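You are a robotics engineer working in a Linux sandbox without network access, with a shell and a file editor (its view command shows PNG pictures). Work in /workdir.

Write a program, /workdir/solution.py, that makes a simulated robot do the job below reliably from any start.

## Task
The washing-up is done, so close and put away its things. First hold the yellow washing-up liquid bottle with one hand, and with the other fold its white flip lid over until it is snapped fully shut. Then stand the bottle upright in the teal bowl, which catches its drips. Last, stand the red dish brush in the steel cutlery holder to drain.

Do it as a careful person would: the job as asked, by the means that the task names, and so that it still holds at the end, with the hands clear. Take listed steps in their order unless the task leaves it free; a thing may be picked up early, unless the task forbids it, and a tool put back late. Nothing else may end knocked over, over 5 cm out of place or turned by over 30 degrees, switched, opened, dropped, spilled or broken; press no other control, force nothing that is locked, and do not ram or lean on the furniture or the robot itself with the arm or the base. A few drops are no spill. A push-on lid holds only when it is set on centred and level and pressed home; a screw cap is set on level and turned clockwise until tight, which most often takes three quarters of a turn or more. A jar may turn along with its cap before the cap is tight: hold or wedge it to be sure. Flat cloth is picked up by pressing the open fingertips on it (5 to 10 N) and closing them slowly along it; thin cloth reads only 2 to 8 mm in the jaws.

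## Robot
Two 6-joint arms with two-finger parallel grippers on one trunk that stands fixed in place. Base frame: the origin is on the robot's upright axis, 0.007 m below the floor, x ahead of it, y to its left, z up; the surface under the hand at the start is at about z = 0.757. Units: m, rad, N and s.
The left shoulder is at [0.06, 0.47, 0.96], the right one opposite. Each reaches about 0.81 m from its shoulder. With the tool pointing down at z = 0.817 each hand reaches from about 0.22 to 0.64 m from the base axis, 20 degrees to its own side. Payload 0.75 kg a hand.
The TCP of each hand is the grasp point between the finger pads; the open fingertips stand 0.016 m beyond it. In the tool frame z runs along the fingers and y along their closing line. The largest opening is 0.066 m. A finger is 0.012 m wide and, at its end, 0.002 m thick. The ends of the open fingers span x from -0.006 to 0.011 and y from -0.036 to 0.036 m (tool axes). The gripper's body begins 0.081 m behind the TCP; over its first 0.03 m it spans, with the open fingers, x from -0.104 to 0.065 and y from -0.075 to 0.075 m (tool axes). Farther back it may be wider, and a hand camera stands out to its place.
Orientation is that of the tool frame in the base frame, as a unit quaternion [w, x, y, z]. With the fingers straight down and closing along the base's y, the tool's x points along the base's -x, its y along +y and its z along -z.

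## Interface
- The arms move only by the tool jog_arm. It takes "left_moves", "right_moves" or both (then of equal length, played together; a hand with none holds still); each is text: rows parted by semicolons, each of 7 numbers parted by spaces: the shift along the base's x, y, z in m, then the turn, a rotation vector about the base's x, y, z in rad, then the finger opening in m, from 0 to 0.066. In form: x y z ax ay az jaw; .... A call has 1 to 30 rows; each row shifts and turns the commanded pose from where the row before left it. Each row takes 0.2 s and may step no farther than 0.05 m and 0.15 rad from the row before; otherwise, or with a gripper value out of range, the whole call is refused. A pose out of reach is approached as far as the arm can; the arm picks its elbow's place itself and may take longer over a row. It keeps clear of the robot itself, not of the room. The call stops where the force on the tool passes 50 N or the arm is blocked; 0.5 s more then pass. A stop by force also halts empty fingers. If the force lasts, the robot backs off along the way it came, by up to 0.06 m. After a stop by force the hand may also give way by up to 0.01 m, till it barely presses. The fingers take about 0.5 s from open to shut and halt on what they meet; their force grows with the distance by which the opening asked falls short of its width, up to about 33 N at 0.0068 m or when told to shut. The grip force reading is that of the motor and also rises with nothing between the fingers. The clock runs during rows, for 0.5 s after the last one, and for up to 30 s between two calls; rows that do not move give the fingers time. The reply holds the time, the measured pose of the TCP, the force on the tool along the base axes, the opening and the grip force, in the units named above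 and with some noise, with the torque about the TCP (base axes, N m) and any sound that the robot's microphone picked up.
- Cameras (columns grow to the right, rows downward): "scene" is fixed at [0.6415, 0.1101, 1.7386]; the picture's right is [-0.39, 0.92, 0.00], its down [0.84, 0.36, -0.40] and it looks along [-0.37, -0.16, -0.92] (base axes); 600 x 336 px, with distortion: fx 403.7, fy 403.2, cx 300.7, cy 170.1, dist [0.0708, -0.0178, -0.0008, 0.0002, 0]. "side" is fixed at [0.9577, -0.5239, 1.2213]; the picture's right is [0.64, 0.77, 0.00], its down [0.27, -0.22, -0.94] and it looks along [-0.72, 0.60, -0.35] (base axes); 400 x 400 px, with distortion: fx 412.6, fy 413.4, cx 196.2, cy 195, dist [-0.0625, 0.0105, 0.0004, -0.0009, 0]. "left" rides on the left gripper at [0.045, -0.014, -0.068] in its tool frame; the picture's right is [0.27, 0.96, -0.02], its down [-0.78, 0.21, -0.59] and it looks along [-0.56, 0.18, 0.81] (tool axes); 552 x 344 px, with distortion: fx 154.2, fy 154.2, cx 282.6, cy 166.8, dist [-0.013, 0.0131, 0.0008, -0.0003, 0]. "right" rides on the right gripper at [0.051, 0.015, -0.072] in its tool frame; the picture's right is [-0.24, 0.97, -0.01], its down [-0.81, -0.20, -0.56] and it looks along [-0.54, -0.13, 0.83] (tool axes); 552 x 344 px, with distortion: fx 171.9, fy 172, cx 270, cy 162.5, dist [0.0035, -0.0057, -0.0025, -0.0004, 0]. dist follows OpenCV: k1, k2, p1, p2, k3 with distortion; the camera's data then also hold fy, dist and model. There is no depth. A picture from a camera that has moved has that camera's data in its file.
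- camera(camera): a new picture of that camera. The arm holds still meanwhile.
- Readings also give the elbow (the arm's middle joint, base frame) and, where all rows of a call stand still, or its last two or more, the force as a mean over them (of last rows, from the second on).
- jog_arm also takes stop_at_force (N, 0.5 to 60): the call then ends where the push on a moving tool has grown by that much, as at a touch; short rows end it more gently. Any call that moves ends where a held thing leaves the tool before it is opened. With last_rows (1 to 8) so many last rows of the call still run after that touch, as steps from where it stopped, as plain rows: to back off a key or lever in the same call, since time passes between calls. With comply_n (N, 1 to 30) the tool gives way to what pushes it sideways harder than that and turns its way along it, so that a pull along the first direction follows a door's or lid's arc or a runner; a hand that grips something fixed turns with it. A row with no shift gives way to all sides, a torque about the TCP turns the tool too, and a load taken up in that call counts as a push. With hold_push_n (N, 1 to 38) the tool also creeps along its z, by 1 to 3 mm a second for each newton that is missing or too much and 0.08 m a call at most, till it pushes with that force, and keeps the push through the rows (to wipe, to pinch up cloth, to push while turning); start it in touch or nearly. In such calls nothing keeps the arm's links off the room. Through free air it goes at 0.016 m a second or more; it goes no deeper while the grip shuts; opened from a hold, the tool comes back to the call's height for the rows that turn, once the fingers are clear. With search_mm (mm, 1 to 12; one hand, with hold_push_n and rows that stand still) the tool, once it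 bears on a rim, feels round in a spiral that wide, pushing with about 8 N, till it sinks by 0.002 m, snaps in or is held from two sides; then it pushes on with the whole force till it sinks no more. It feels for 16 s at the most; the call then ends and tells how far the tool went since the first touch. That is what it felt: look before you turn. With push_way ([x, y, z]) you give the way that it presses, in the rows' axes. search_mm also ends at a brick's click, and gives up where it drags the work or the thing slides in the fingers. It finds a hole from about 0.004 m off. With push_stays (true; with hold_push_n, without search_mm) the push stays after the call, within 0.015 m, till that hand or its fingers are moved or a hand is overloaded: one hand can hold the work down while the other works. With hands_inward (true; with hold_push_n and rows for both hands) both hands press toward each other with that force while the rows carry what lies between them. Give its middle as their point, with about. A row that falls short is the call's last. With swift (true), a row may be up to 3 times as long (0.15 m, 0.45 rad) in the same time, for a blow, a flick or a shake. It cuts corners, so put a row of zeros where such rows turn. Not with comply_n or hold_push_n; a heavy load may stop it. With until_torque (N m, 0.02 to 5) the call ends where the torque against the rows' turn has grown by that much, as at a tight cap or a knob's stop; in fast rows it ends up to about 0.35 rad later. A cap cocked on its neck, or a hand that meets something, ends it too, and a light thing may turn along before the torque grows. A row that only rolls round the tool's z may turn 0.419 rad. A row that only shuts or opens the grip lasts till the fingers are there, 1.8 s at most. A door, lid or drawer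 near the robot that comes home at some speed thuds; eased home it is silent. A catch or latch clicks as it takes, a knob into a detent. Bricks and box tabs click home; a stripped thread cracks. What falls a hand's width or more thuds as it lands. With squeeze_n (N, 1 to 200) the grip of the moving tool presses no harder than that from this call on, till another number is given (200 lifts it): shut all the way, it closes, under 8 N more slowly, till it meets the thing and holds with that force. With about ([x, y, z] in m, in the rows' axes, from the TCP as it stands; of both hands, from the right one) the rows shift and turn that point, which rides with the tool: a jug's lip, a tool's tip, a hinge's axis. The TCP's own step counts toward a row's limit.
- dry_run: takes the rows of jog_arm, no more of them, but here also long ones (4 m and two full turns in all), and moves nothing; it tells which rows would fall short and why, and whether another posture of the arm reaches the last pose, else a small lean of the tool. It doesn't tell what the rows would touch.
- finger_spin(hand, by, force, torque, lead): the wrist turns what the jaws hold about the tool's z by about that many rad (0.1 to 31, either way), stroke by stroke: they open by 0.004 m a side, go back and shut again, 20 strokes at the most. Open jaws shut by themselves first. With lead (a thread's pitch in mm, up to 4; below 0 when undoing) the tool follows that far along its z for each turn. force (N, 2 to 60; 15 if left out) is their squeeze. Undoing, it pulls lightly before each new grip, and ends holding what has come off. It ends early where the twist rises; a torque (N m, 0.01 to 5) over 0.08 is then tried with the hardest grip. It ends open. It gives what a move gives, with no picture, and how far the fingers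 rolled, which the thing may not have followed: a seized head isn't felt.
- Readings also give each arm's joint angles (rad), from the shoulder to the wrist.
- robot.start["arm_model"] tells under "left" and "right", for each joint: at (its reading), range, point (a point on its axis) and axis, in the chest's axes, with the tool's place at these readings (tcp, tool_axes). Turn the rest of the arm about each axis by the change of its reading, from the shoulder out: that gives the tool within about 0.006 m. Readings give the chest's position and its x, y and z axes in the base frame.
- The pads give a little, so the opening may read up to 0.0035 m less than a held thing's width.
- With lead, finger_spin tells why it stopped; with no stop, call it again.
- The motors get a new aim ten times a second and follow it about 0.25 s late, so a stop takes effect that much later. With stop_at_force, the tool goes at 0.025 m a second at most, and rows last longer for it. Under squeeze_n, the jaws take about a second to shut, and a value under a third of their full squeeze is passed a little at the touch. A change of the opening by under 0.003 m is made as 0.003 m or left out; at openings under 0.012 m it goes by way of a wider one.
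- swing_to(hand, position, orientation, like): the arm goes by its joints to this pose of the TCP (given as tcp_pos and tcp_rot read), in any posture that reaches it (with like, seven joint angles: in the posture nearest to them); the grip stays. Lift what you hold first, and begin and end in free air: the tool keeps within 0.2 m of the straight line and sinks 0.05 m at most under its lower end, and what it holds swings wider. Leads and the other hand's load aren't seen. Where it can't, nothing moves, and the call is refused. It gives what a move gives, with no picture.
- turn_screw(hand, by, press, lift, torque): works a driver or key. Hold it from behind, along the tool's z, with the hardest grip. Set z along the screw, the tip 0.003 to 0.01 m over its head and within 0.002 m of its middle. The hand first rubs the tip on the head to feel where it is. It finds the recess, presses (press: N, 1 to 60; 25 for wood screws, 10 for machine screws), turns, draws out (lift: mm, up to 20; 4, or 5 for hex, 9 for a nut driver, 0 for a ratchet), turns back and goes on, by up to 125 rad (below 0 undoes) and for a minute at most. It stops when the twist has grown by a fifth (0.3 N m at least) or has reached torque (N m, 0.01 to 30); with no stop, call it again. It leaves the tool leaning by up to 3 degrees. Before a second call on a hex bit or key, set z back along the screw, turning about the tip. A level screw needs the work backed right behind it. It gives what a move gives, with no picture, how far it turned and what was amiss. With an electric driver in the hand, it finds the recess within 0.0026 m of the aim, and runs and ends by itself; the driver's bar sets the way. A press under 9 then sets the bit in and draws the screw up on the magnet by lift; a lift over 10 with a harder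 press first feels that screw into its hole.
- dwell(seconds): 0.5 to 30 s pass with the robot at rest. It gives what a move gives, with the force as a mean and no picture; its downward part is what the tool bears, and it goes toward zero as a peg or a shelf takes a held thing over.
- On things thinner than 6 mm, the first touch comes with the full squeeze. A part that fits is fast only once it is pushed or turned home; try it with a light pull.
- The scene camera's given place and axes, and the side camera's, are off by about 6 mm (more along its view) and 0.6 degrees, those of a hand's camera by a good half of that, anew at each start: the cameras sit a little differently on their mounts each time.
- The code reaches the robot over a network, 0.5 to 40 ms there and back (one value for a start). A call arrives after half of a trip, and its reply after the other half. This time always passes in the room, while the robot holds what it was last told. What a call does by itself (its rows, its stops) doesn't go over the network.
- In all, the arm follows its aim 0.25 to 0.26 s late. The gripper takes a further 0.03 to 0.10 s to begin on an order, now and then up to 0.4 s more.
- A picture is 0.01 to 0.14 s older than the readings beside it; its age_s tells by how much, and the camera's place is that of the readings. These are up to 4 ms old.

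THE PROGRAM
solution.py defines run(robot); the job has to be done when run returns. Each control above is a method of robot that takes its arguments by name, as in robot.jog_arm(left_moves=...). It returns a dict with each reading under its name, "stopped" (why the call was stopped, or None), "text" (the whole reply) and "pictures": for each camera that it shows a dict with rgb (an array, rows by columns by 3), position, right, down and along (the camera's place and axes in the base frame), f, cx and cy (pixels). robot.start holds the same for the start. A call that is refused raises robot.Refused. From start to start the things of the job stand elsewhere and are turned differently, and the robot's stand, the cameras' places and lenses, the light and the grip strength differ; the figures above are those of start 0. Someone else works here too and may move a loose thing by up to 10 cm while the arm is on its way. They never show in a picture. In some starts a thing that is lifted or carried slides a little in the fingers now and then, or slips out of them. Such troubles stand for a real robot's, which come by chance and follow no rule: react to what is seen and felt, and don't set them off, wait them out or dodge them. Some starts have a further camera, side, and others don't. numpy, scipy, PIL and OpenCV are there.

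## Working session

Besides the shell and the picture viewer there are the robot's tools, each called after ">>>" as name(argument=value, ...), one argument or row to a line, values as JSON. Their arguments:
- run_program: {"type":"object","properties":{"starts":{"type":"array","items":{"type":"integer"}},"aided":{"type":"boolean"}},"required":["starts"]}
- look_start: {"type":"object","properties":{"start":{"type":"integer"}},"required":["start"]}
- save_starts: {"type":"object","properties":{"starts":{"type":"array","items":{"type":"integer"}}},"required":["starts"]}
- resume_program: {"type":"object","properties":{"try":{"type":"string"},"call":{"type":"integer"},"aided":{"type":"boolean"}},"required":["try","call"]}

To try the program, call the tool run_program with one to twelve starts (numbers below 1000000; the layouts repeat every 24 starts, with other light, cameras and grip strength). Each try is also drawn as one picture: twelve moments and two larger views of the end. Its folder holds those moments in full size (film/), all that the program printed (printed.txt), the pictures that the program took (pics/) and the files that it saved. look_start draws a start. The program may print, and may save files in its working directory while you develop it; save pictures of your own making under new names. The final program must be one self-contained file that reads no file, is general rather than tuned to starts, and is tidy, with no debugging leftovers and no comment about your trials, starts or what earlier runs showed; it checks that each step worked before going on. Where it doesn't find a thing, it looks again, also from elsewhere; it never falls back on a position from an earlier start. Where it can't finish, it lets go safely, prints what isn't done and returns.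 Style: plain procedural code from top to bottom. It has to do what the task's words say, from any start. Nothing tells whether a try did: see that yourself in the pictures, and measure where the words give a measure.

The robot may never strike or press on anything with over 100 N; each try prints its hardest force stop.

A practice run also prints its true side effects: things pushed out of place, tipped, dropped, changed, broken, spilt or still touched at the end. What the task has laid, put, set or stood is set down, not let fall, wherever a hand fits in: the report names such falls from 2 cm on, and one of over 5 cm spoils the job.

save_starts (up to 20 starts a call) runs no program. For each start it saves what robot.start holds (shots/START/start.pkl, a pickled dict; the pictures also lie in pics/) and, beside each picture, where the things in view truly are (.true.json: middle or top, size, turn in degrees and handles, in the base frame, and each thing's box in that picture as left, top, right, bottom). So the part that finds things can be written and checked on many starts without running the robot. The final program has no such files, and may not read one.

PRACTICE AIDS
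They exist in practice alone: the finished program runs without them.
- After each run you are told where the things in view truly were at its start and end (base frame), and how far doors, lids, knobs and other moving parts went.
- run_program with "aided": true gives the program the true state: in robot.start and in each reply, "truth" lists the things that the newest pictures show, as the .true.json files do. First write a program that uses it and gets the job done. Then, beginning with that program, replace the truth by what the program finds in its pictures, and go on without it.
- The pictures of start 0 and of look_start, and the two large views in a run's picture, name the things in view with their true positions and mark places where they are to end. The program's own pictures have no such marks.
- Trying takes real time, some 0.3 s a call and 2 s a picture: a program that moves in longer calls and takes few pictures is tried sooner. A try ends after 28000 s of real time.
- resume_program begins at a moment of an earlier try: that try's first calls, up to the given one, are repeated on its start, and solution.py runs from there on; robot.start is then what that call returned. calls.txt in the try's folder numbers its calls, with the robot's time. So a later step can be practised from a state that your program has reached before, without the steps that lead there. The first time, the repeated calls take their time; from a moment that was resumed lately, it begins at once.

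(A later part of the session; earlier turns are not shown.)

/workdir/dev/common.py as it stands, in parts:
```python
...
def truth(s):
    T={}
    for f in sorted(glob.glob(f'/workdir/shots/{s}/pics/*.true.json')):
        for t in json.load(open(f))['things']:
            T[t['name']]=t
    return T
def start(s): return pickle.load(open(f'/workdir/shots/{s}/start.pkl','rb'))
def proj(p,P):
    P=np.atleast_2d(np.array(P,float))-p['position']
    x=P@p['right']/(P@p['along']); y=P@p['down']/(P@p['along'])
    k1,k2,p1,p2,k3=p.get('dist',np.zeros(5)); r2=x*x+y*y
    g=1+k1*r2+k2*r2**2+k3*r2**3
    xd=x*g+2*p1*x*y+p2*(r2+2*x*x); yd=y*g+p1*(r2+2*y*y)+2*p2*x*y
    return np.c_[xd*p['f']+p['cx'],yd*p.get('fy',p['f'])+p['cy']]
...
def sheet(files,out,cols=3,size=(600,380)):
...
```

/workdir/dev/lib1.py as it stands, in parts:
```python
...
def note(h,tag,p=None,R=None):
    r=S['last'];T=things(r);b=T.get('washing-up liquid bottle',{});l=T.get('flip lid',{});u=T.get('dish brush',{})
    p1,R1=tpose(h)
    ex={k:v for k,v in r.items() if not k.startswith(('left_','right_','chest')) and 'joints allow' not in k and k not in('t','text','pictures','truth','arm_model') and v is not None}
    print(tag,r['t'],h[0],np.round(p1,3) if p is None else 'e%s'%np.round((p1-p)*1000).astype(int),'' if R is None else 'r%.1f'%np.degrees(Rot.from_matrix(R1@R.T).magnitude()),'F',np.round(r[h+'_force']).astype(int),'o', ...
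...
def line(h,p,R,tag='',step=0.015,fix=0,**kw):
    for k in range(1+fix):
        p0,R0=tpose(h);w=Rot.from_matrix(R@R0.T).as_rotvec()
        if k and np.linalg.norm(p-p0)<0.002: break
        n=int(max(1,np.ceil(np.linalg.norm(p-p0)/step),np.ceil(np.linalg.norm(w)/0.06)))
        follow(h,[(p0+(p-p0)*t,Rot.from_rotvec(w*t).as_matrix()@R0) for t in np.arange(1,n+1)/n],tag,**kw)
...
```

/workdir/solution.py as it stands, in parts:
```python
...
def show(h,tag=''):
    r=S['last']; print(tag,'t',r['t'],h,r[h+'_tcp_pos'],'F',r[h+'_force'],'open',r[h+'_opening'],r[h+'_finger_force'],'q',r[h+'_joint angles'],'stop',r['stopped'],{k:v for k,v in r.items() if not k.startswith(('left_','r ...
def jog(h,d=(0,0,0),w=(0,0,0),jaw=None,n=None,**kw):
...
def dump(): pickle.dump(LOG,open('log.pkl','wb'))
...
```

```bash
cd /workdir; ls runs/007_start2 runs/007_start2/pics runs/006_start3/pics; cat runs/007_start2/trace.txt | cut -c1-250; cat runs/007_start7/trace.txt | tail -12 | cut -c1-300; cat shots/0/pics/000_scene.true.json | head -c 3000
```

```text
runs/006_start3/pics:
000_left.json
000_left.png
000_right.json
000_right.png
000_scene.json
000_scene.png
000_side.json
000_side.png
013_left.json
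013_left.png
014_side.json
014_side.png
021_right.json
021_right.png
022_side.json
022_side.png
025_side.json
025_side.png
029_side.json
029_side.png
032_left.json
032_left.png
033_right.json
033_right.png
034_side.json
034_side.png
037_left.json
037_left.png
038_right.json
038_right.png
039_side.json
039_side.png
043_left.json
043_left.png
044_right.json
044_right.png
063_side.json
063_side.png

runs/007_start2:
calls.txt
film
film.png
pics
printed.txt
solution.py
trace.txt

runs/007_start2/pics:
000_left.json
000_left.png
000_right.json
000_right.png
000_scene.json
000_scene.png
000_side.json
000_side.png
024_right.json
024_right.png
028_right.json
028_right.png
029_side.json
029_side.png
swing 2.2 l e[  0  -1 -16] r2.6 F [ 10 -13   1] o 0.0661 0.1 q [ 0.2   0.55 -0.36] | [0.245, -0.019, 0.778] -90.0 0 [0.759, 0.798] [[0.244, 0.046, 0.772]] 
cmd [0.  0.  0.1] [ 0.2 -0.4 -8.1] [0.2, 0.4, -10.0]
cmd [0. 0. 0.] [ 0.3 -0.7 -7.6] [-1.1, -0.2, -9.1]
cmd [0. 0. 0.] [ 0.3 -0.7 -7.6] [-0.5, 0.1, -9.9]
cmd [0. 0. 0.] [ 0.3 -0.7 -7.6] [-0.5, -0.4, -9.4]
cmd [ 0.   0.  -0.1] [-0.3  2.5 15.3] [0.9, -2.5, 6.6]
cmd [0. 0. 0.] [-0.4  2.5 14.8] [0.9, -2.0, 6.8]
cmd [0. 0. 0.] [-0.4  2.5 14.8] [1.7, -0.5, 7.1]
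cmd [0.1 0.  0. ] [-3.2  3.7  6.5] [-13.0, 9.5, -3.5]
cmd [0. 0. 0.] [-2.7  3.3  6.6] [-13.8, 8.9, -3.0]
cmd [0.  0.1 0. ] [ 2.  -0.9 -1.8] [14.1, -8.3, -1.1]
cmd [0. 0. 0.] [ 1.5 -0.1 -1.5] [13.4, -9.2, -1.2]
cmd [0.  0.  0.1] [ 1.5 -1.2 -8.2] [-0.7, -0.4, -8.8]
cmd [-0.1 -0.1 -0.1] [ 3.4  2.4 15.7] [2.3, -0.6, 6.7]
grip 23.1 r [ 0.265 -0.123  1.083]  F [-1 -2 -2] o 0.04 0.0 q [0.   1.71 1.04] | [0.245, -0.019, 0.778] -90.0 0 [0.759, 0.798] [[0.244, 0.046, 0.772]] 
swing 25.0 r e[ 1 -1 -3] r0.7 F [1 4 4] o 0.04 0.1 q [0.15 0.86 2.63] | [0.245, -0.019, 0.778] -90.0 0 [0.759, 0.798] [[0.244, 0.046, 0.772]] 
pre 26.6 r e[ 0 -2  1] r0.2 F [0 1 5] o 0.04 0.0 q [0.18 0.67 2.62] | [0.245, -0.019, 0.778] -90.0 0 [0.759, 0.798] [[0.244, 0.046, 0.772]] 
pre 27.3 r e[-1 -2 -1] r0.2 F [-3 -6  5] o 0.04 0.2 q [0.18 0.67 2.62] | [0.245, -0.019, 0.778] -90.0 0 [0.759, 0.798] [[0.244, 0.046, 0.772]] 
pre 28.0 r e[-1 -1 -1] r0.1 F [ -6 -13   2] o 0.04 0.0 q [0.18 0.67 2.62] | [0.245, -0.019, 0.778] -90.0 0 [0.759, 0.798] [[0.244, 0.046, 0.772]] 
in 29.4 r e[-2 -1  0] r0.6 F [ -5 -10   4] o 0.04 0.1 q [0.2  0.57 2.6 ] | [0.245, -0.019, 0.778] -90.0 0 [0.759, 0.798] [[0.244, 0.046, 0.772]] 
grip 30.3 r [ 0.244 -0.064  0.798]  F [ -5 -10   7] o 0.0157 33.3 q [0.2  0.56 2.6 ] | [0.244, -0.019, 0.778] -90.0 1 [0.758, 0.799] [[0.244, 0.046, 0.772]] 
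lift 31.7 r e[ -2  -2 -19] r2.1 F [  0   0 -11] o 0.0157 32.9 q [0.17 0.69 2.63] | [0.242, -0.021, 0.809] -90.0 1 [0.787, 0.831] [[0.241, 0.044, 0.801]] 
lift 35.7 r e[ 7 10  1] r0.5 F [ 0  1 -8] o 0.0157 33.3 q [0.1  1.42 2.76] | [0.251, -0.008, 1.06] -90.0 1 [1.038, 1.082] [[0.25, 0.057, 1.055]] 
down 42.6 r [ 0.498 -0.202  0.928]  F [-6 -5  3] o 0.0 26.5 q [-0.04  0.23 -0.01] | None None None None None 
down 43.3 r [ 0.499 -0.202  0.926]  F [-1 -2  5] o 0.0 26.4 q [-0.04  0.22 -0.01] | None None None None None 
down 44.2 r [ 0.5   -0.2    0.923]  F [2 2 6] o 0.0 25.8 q [-0.04  0.21 -0.  ] | None None None None None 
down 45.0 r [ 0.5   -0.201  0.92 ]  F [1 2 6] o 0.0 25.9 q [-0.04  0.2  -0.  ] | None None None None None 
down 45.7 r [ 0.501 -0.2    0.916]  F [3 0 7] o 0.0 25.8 q [-0.05  0.18  0.  ] | None None None None None 
down 46.4 r [ 0.5   -0.201  0.912]  F [4 1 7] o 0.0 25.5 q [-0.05  0.17  0.  ] | None None None None None 
grip 47.3 r [ 0.5   -0.201  0.91 ]  F [-2 -1  5] o 0.0241 0.0 q [-0.04  0.17 -0.  ] | None None None None None 
wait 48.5 r [ 0.5   -0.201  0.91 ]  F [-1 -1  5] o 0.0241 0.1 q [-0.04  0.17 -0.  ] | None None None None None 
grip 49.4 r [ 0.501 -0.201  0.911]  F [ 0 -1  6] o 0.05 0.0 q [-0.08  0.17  0.03] | None None None None None 
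wait 50.9 r [ 0.501 -0.201  0.911]  F [ 0 -2  6] o 0.05 0.0 q [-0.08  0.17  0.03] | None None None None None 
off 53.0 r e[  2   2 -12] r0.8 F [13  8 -2] o 0.05 0.0 q [-0.04  0.35 -0.  ] | None None None None None 
wait 56.5 r [ 0.44  -0.238  0.977]  F [13  7 -2] o 0.05 0.1 q [-0.04  0.35 -0.  ] | None None None None None 
{"time_s": 0.0, "things": [{"name": "washing-up liquid bottle", "centre": [0.406, -0.101, 0.847], "size": [0.051, 0.064, 0.18], "yaw": -9.0, "tilt": 0, "foot_top_z": [0.757, 0.937], "box": [242, 182, 271, 224]}, {"name": "flip lid", "centre": [0.439, -0.106, 0.947], "handles": [[0.454, -0.108, 0.959]], "moves": "turns", "axis": [0.16, 0.99, 0.0], "pivot": [0.423, -0.103, 0.94], "now": 144.8, "shut_open": [0.0, 150.0], "box": [233, 193, 250, 207]}, {"name": "bowl", "top": [0.485, 0.163, 0.764], "size": [0.073, 0.073], "yaw": 56.0}, {"name": "dish brush", "centre": [0.284, -0.151, 0.777], "size": [0.25, 0.05, 0.039], "yaw": 84.0, "tilt": 0, "foot_top_z": [0.757, 0.797], "handles": [[0.277, -0.215, 0.77]], "box": [221, 143, 305, 192]}, {"name": "spoon holder", "top": [0.433, -0.244, 0.761], "size": [0.066, 0.066], "yaw": 35.0}, {"name": "steel spoon holder", "centre": [0.433, -0.244, 0.815], "size": [0.1, 0.098, 0.115], "yaw": 35.0, "tilt": 0, "foot_top_z": [0.757, 0.872], "box": [170, 167, 222, 220]}, {"name": "flask cup", "centre": [0.578, -0.399, 0.989], "size": [0.074, 0.072, 0.066], "yaw": -92.0, "tilt": 0, "foot_top_z": [0.956, 1.022], "box": [40, 179, 96, 225]}, {"name": "teal bowl", "centre": [0.485, 0.163, 0.795], "size": [0.154, 0.15, 0.075], "yaw": 56.0, "tilt": 0, "foot_top_z": [0.757, 0.832], "box": [314, 247, 386, 321]}, {"name": "vacuum flask", "centre": [0.578, -0.399, 0.884], "size": [0.076, 0.076, 0.253], "yaw": -92.0, "tilt": 0, "foot_top_z":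 [0.757, 1.01], "box": [66, 193, 134, 247]}, {"name": "big wash pot", "centre": [0.383, -0.488, 0.82], "size": [0.284, 0.359, 0.126], "yaw": -135.0, "tilt": 0, "foot_top_z": [0.757, 0.883], "box": [32, 78, 185, 200]}, {"name": "steel wok turner", "centre": [0.479, -0.503, 0.858], "size": [0.317, 0.076, 0.019], "yaw": 170.0, "tilt": 39, "foot_top_z": [0.752, 0.964], "box": [17, 156, 107, 193]}]}
```

View /workdir/runs/006_start3/film.png

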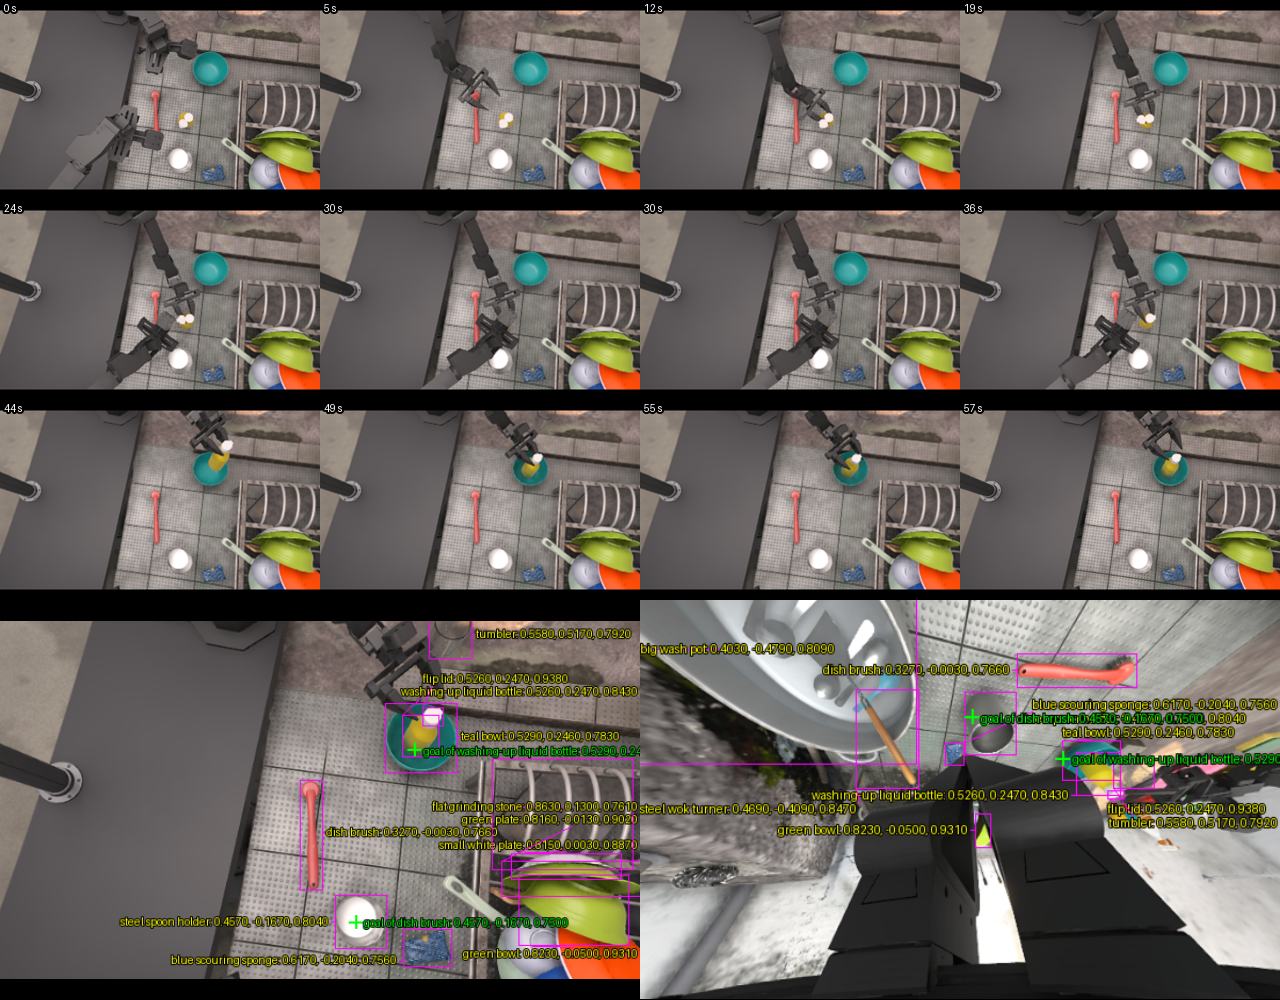

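```bash
cd /workdir/dev; cat > lay.py <<'E'
from common import *
ims=[]
for s in range(24):
    T=truth(s); im=np.full((250,400,3),255,np.uint8); k=300
    px=lambda p:(int(200-p[1]*k),int(240-p[0]*k))
    for n,t in T.items():
        if 'foot_top_z' not in t: continue
        z0=T['teal bowl']['foot_top_z'][0]; h=t['foot_top_z'][1]-z0
        col={'washing-up liquid bottle':(0,200,230),'teal bowl':(160,160,0),'dish brush':(0,0,255),'steel spoon holder':(255,0,0)}.get(n,(120,120,120))
        cv2.ellipse(im,px(t['centre']),(int(t['size'][0]*k/2),int(t['size'][1]*k/2)),-90-t.get('yaw',0),0,360,col,1 if col[0]==120 else 2)
        if col[0]==120: cv2.putText(im,n.split()[-1][:4]+'%d'%(h*100),(px(t['centre'])[0]-18,px(t['centre'])[1]),0,0.33,(0,0,0),1)
        if n=='dish brush':
            a=np.radians(t['yaw']); cv2.circle(im,px(np.array(t['centre'][:2])+0.1*np.array([np.cos(a),np.sin(a)])),6,col,-1)
        if n.startswith('washing'):
            a=np.radians(t['yaw']); cv2.line(im,px(t['centre']),px(np.array(t['centre'][:2])+0.06*np.array([np.cos(a),np.sin(a)])),(0,0,0),2)
    for y in(-.47,.47): cv2.circle(im,px((0.06,y)),5,(0,0,0),-1)
    cv2.line(im,px((0.185,.6)),px((0.185,-.6)),(200,200,200),1)
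    cv2.circle(im,px(start(s)['pictures']['scene']['position']),4,(255,0,255),-1)
    cv2.putText(im,str(s),(3,15),0,0.5,(0,0,0),1); im[-1]=0; im[:,-1]=0
    ims.append(im)
sheet(ims,'../pics/lay.png',4,(400,250))
E
python lay.py
```

```text
Traceback (most recent call last):
  File "/workdir/dev/lay.py", line 8, in <module>
    z0=T['teal bowl']['foot_top_z'][0]; h=t['foot_top_z'][1]-z0
       ~^^^^^^^^^^^^^
KeyError: 'teal bowl'
```

View /workdir/pics/lay.png

```text
The path /workdir/pics/lay.png does not exist. Please provide a valid path.
```

```bash
cd /workdir/dev; sed -i "s/T=truth(s); im/T=truth(s); T={**(truth(s+24) if s<16 else {}),**T} if 'teal bowl' not in T else T; im/; s/z0=T\['teal bowl'\]\['foot_top_z'\]\[0\]/z0=0.751/" lay.py; python lay.py; python - <<'E'
from common import *
for s in range(40):
    T=truth(s); m=[n for n in('teal bowl','dish brush','steel spoon holder','washing-up liquid bottle') if n not in T]
    if m: print(s,m)
E
```

```text
12 ['teal bowl']
18 ['teal bowl']
23 ['teal bowl']
27 ['teal bowl']
36 ['teal bowl']
```

View /workdir/pics/lay.png

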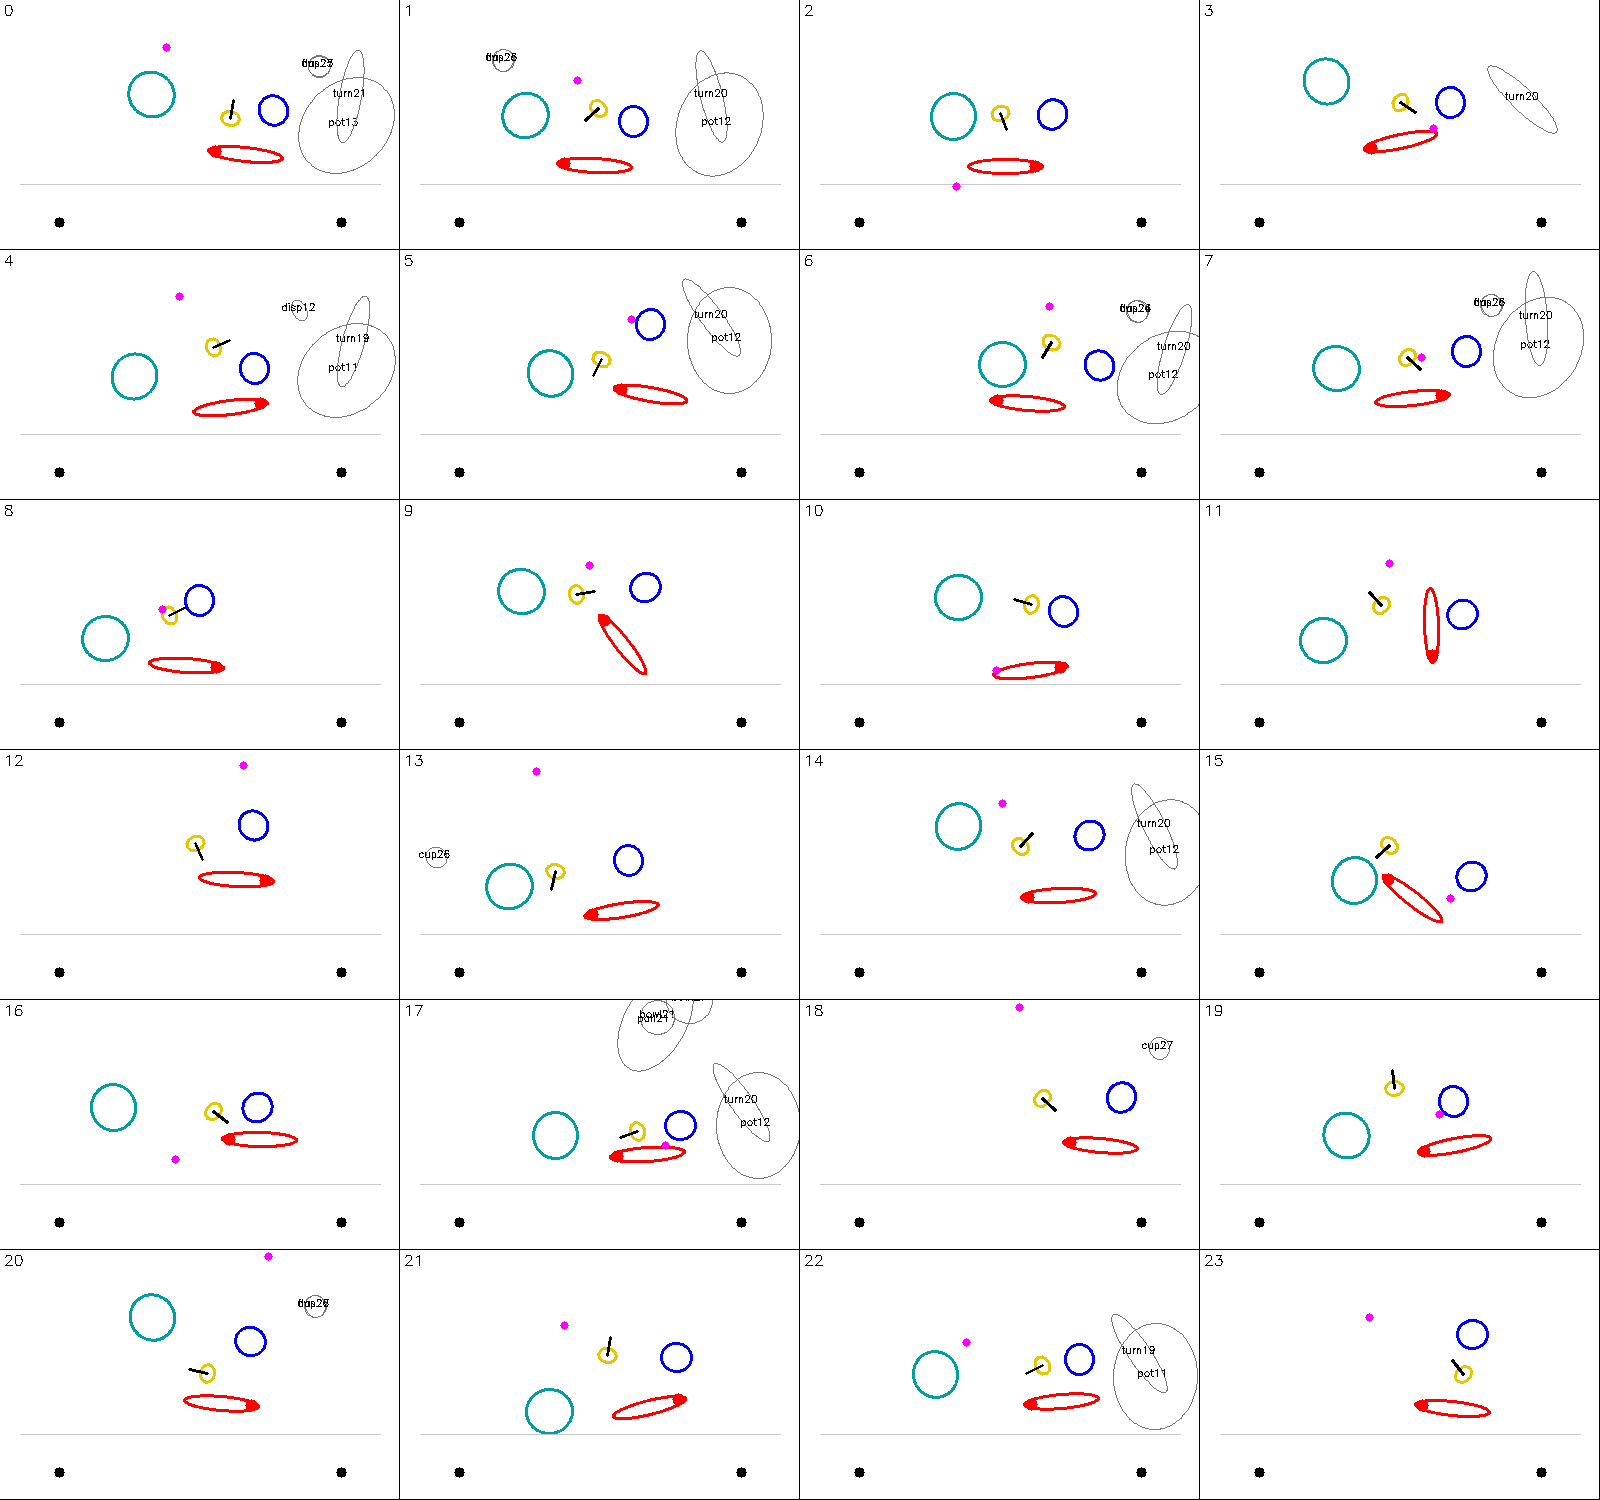

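```bash
mkdir -p /workdir/src; cd /workdir/src; cat > p1_geometry.py <<'E'
"""Shuts the washing-up liquid, stands it in the bowl and stands the brush in the cutlery holder.

Poses are 4 x 4 matrices in the base frame; most helpers also take stacks of them.
All that is known about the robot and the counter is kept in the dict `job`.
"""
from itertools import product

import cv2
import numpy as np
from scipy import ndimage
from scipy.spatial.transform import Rotation

X, Y, Z = np.eye(3)
DEG = np.pi / 180
inv = np.linalg.inv
norm = np.linalg.norm


# ---------------------------------------------------------------- geometry

def shift(offset):
    offset = np.asarray(offset, float)
    pose = np.tile(np.eye(4), offset.shape[:-1] + (1, 1))
    pose[..., :3, 3] = offset
    return pose


def turn(axis, angle=1.0):
    vector = np.multiply.outer(angle, axis)
    pose = shift(0 * vector)
    matrices = Rotation.from_rotvec(vector.reshape(-1, 3)).as_matrix()
    pose[..., :3, :3] = matrices.reshape(vector.shape + (3,))
    return pose


def origin(pose):
    return pose[..., :3, 3]


def apply(pose, points):
    return points @ np.swapaxes(pose[..., :3, :3], -1, -2) + pose[..., None, :3, 3]


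def step_between(start, end):
    """The shift and the rotation vector, in base axes, that lead from one pose to the other."""
    rotation = Rotation.from_matrix(end[:3, :3] @ start[:3, :3].T)
    return np.r_[origin(end) - origin(start), rotation.as_rotvec()]


def stepped(pose, step, part=1.0):
    place = origin(pose) + np.multiply.outer(part, step[:3])
    return shift(place) @ turn(step[3:], part) @ shift(-origin(pose)) @ pose


def line(*corners):
    """Closely spaced poses along straight lines through the given ones."""
    poses = [corners[0][None]]
    for start, end in zip(corners, corners[1:]):
        step = step_between(start, end)
        count = int(max(norm(step[:3]) / 0.015, norm(step[3:]) / 0.06)) + 1
        poses.append(stepped(start, step, np.arange(1, count + 1) / count))
    return np.concatenate(poses)


def wrap(angle):
    return (angle + np.pi) % (2 * np.pi) - np.pi


def bearing(vector):
    return np.arctan2(vector[..., 1], vector[..., 0])


def aim(heading, pitch, roll=0.0):
    """The tool pointing along a heading and pitched down; at no roll its camera is underneath."""
    return turn(Z, heading) @ turn(Y, pitch + np.pi / 2) @ turn(Z, roll)


# ---------------------------------------------------------------- the arms

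HANDS = ("left", "right")
OTHER = {"left": "right", "right": "left"}
SHOULDER = {"left": np.array([0.06, 0.47, 0.96]), "right": np.array([0.06, -0.47, 0.96])}
JOINT_SENSE = {"left": np.array([-1, 1, 1, -1, 1, -1]), "right": np.ones(6)}
JOINT_LOW = np.array([-3.0, -1.75, 0.1, -2.95, -1.75, -2.95])
JOINT_HIGH = np.array([3.0, 1.2, 3.05, 2.95, 2.12, 2.95])
UPPER_ARM = np.array([0.05955, 0.0, 0.3])
FOREARM = 0.3
HAND_LENGTH = 0.1997
OPEN = 0.066


def elbow_pose(hand, joints):
    upper = shift(SHOULDER[hand]) @ turn(Z, joints[..., 0]) @ turn(Y, joints[..., 1])
    return upper @ shift(UPPER_ARM) @ turn(Y, joints[..., 2] - np.pi / 2)


def read_pose(hand, joints):
    """The tool's pose as the motors read it."""
    wrist = turn(X, joints[..., 3]) @ turn(Y, joints[..., 4]) @ turn(X, joints[..., 5])
    hand_end = shift(HAND_LENGTH * X) @ turn(Y, np.pi / 2)
    return elbow_pose(hand, joints) @ shift(FOREARM * X) @ wrist @ hand_end


def true_pose(errors, hand, joints):
    """The tool's pose, given the errors of the six joints and of the shoulder's place."""
    return shift(errors[hand][6:9]) @ read_pose(hand, joints + errors[hand][:6])


def solve_joints(job, hand, tool, bend):
    """Joint readings that truly put the tool there, with the wrist bent down (1) or up (-1).

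    Also tells which of the poses are within reach.
    """
    errors = job["errors"][hand]
    wrist = origin(tool) - HAND_LENGTH * tool[..., :3, 2] - SHOULDER[hand] - errors[6:9]
    upper = norm(UPPER_ARM)
    distance = norm(wrist, axis=-1)
    span = np.clip(distance, 0.1, upper + FOREARM - 0.004)
    rise = np.arcsin(wrist[..., 2] / distance)
    at_shoulder = np.arccos((upper**2 + span**2 - FOREARM**2) / (2 * upper * span))
    slope = np.arccos((FOREARM**2 + span**2 - upper**2) / (2 * FOREARM * span)) - rise
    lean = np.arctan2(UPPER_ARM[2], UPPER_ARM[0]) - rise - at_shoulder
    rest = turn(Y, -slope) @ turn(Z, -bearing(wrist)) @ tool @ turn(Y, -np.pi / 2)
    joints = np.stack([
        bearing(wrist), lean, slope + np.pi / 2 - lean,
        np.arctan2(bend * rest[..., 1, 0], -bend * rest[..., 2, 0]),
        bend * np.arccos(np.clip(rest[..., 0, 0], -1, 1)),
        np.arctan2(bend * rest[..., 0, 1], bend * rest[..., 0, 2])], axis=-1) - errors[:6]
    return joints, (span == distance) & np.all((JOINT_LOW < joints) & (joints < JOINT_HIGH), -1)


def joints_now(job, hand):
    return np.delete(job["reply"][hand + "_joint angles"], 2) * JOINT_SENSE[hand]


def tool_now(job, hand):
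    return true_pose(job["errors"], hand, joints_now(job, hand))


E
cat > ../dev/e5.py <<'E'
import pickle
def swing(job,hand,joints):
    pose=read_pose(hand,joints)
    job['reply']=job['robot'].swing_to(hand=hand,position=origin(pose).tolist(),orientation=np.roll(Rotation.from_matrix(pose[:3,:3]).as_quat(),1).tolist(),like=np.insert(joints*JOINT_SENSE[hand],2,0).tolist())
def run(robot):
    job=dict(robot=robot,reply=robot.start,errors={h:np.zeros(15) for h in HANDS}); L=[]; F=[]
    def snap(c):
        r=robot.camera(camera=c); L.append((c,r['pictures'][c],{k:v for k,v in job['reply'].items() if k!='pictures'},r.get('truth')))
    def go(h,T):
        q,ok=solve_joints(job,h,T,1)
        if not ok: print('no ik',h,origin(T),q); return
        try: swing(job,h,q)
        except robot.Refused as e: print('refused',e)
        return q
    M=np.array([0.42,-0.03,0.8])
    def lookout(h):
        p=np.array([0.15,0.27*np.sign(SHOULDER[h][1]),1.08]); go(h,shift(p)@aim(bearing(M-p),62*DEG))
    for h in HANDS: lookout(h)
    for c in('scene',)+HANDS: snap(c)
    for h in HANDS:
        nat=bearing(M-SHOULDER[h])
        for back,z,dev,pitch,roll in[(0.15,1.09,0,85,60),(0.11,1.05,30,60,0),(0.11,1.05,-30,60,0),(0.15,1.09,0,85,-60)]:
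            go(h,shift([M[0],M[1],z])@turn(Z,nat)@shift(-back*X)@aim(dev*DEG,pitch*DEG,roll*DEG))
            r0=job['reply']; job['reply']=robot.dwell(seconds=0.5); F.append(('settle',np.array(job['reply'][h+'_joint angles'])-r0[h+'_joint angles']))
            snap(h)
        q=go(h,shift([0.33,0.17*np.sign(SHOULDER[h][1]),1.1])@aim(nat,60*DEG)); q0=q.copy(); rng=np.random.default_rng(1)
        F.append((h,q,joints_now(job,h)))
        for k in range(8):
            q1=q0+rng.uniform(-1,1,6)*[.1,.07,.08,.2,.15,.2]
            P=read_pose(h,np.linspace(q,q1,7)); rows=';'.join(' '.join('%.5f'%v for v in[*step_between(a,b),OPEN]) for a,b in zip(P,P[1:]))
            job['reply']=robot.jog_arm(**{h+'_moves':rows}); q=q1; F.append((h,q,joints_now(job,h)))
        lookout(h)
    snap('scene')
    pickle.dump((L,F),open('log.pkl','wb'))
E
cat p1_geometry.py ../dev/e5.py > ../solution.py; cd ..; python - <<'E'
import sys; sys.path.insert(0,'dev')
from common import *
from solution import *
m=0
for s in range(40):
    st=start(s); job=dict(reply=st,errors={h:np.zeros(15) for h in HANDS})
    for h in HANDS:
        T=tool_now(job,h); m=max(m,norm(origin(T)-st[h+'_tcp_pos'])); q,ok=solve_joints(job,h,T,1); assert np.allclose(q,joints_now(job,h),atol=1e-6)
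print(m)
for s in(12,18,23,27,36): print(truth(s).get('bowl'))
E
```

```text
Traceback (most recent call last):
  File "<stdin>", line 8, in <module>
AssertionError
```

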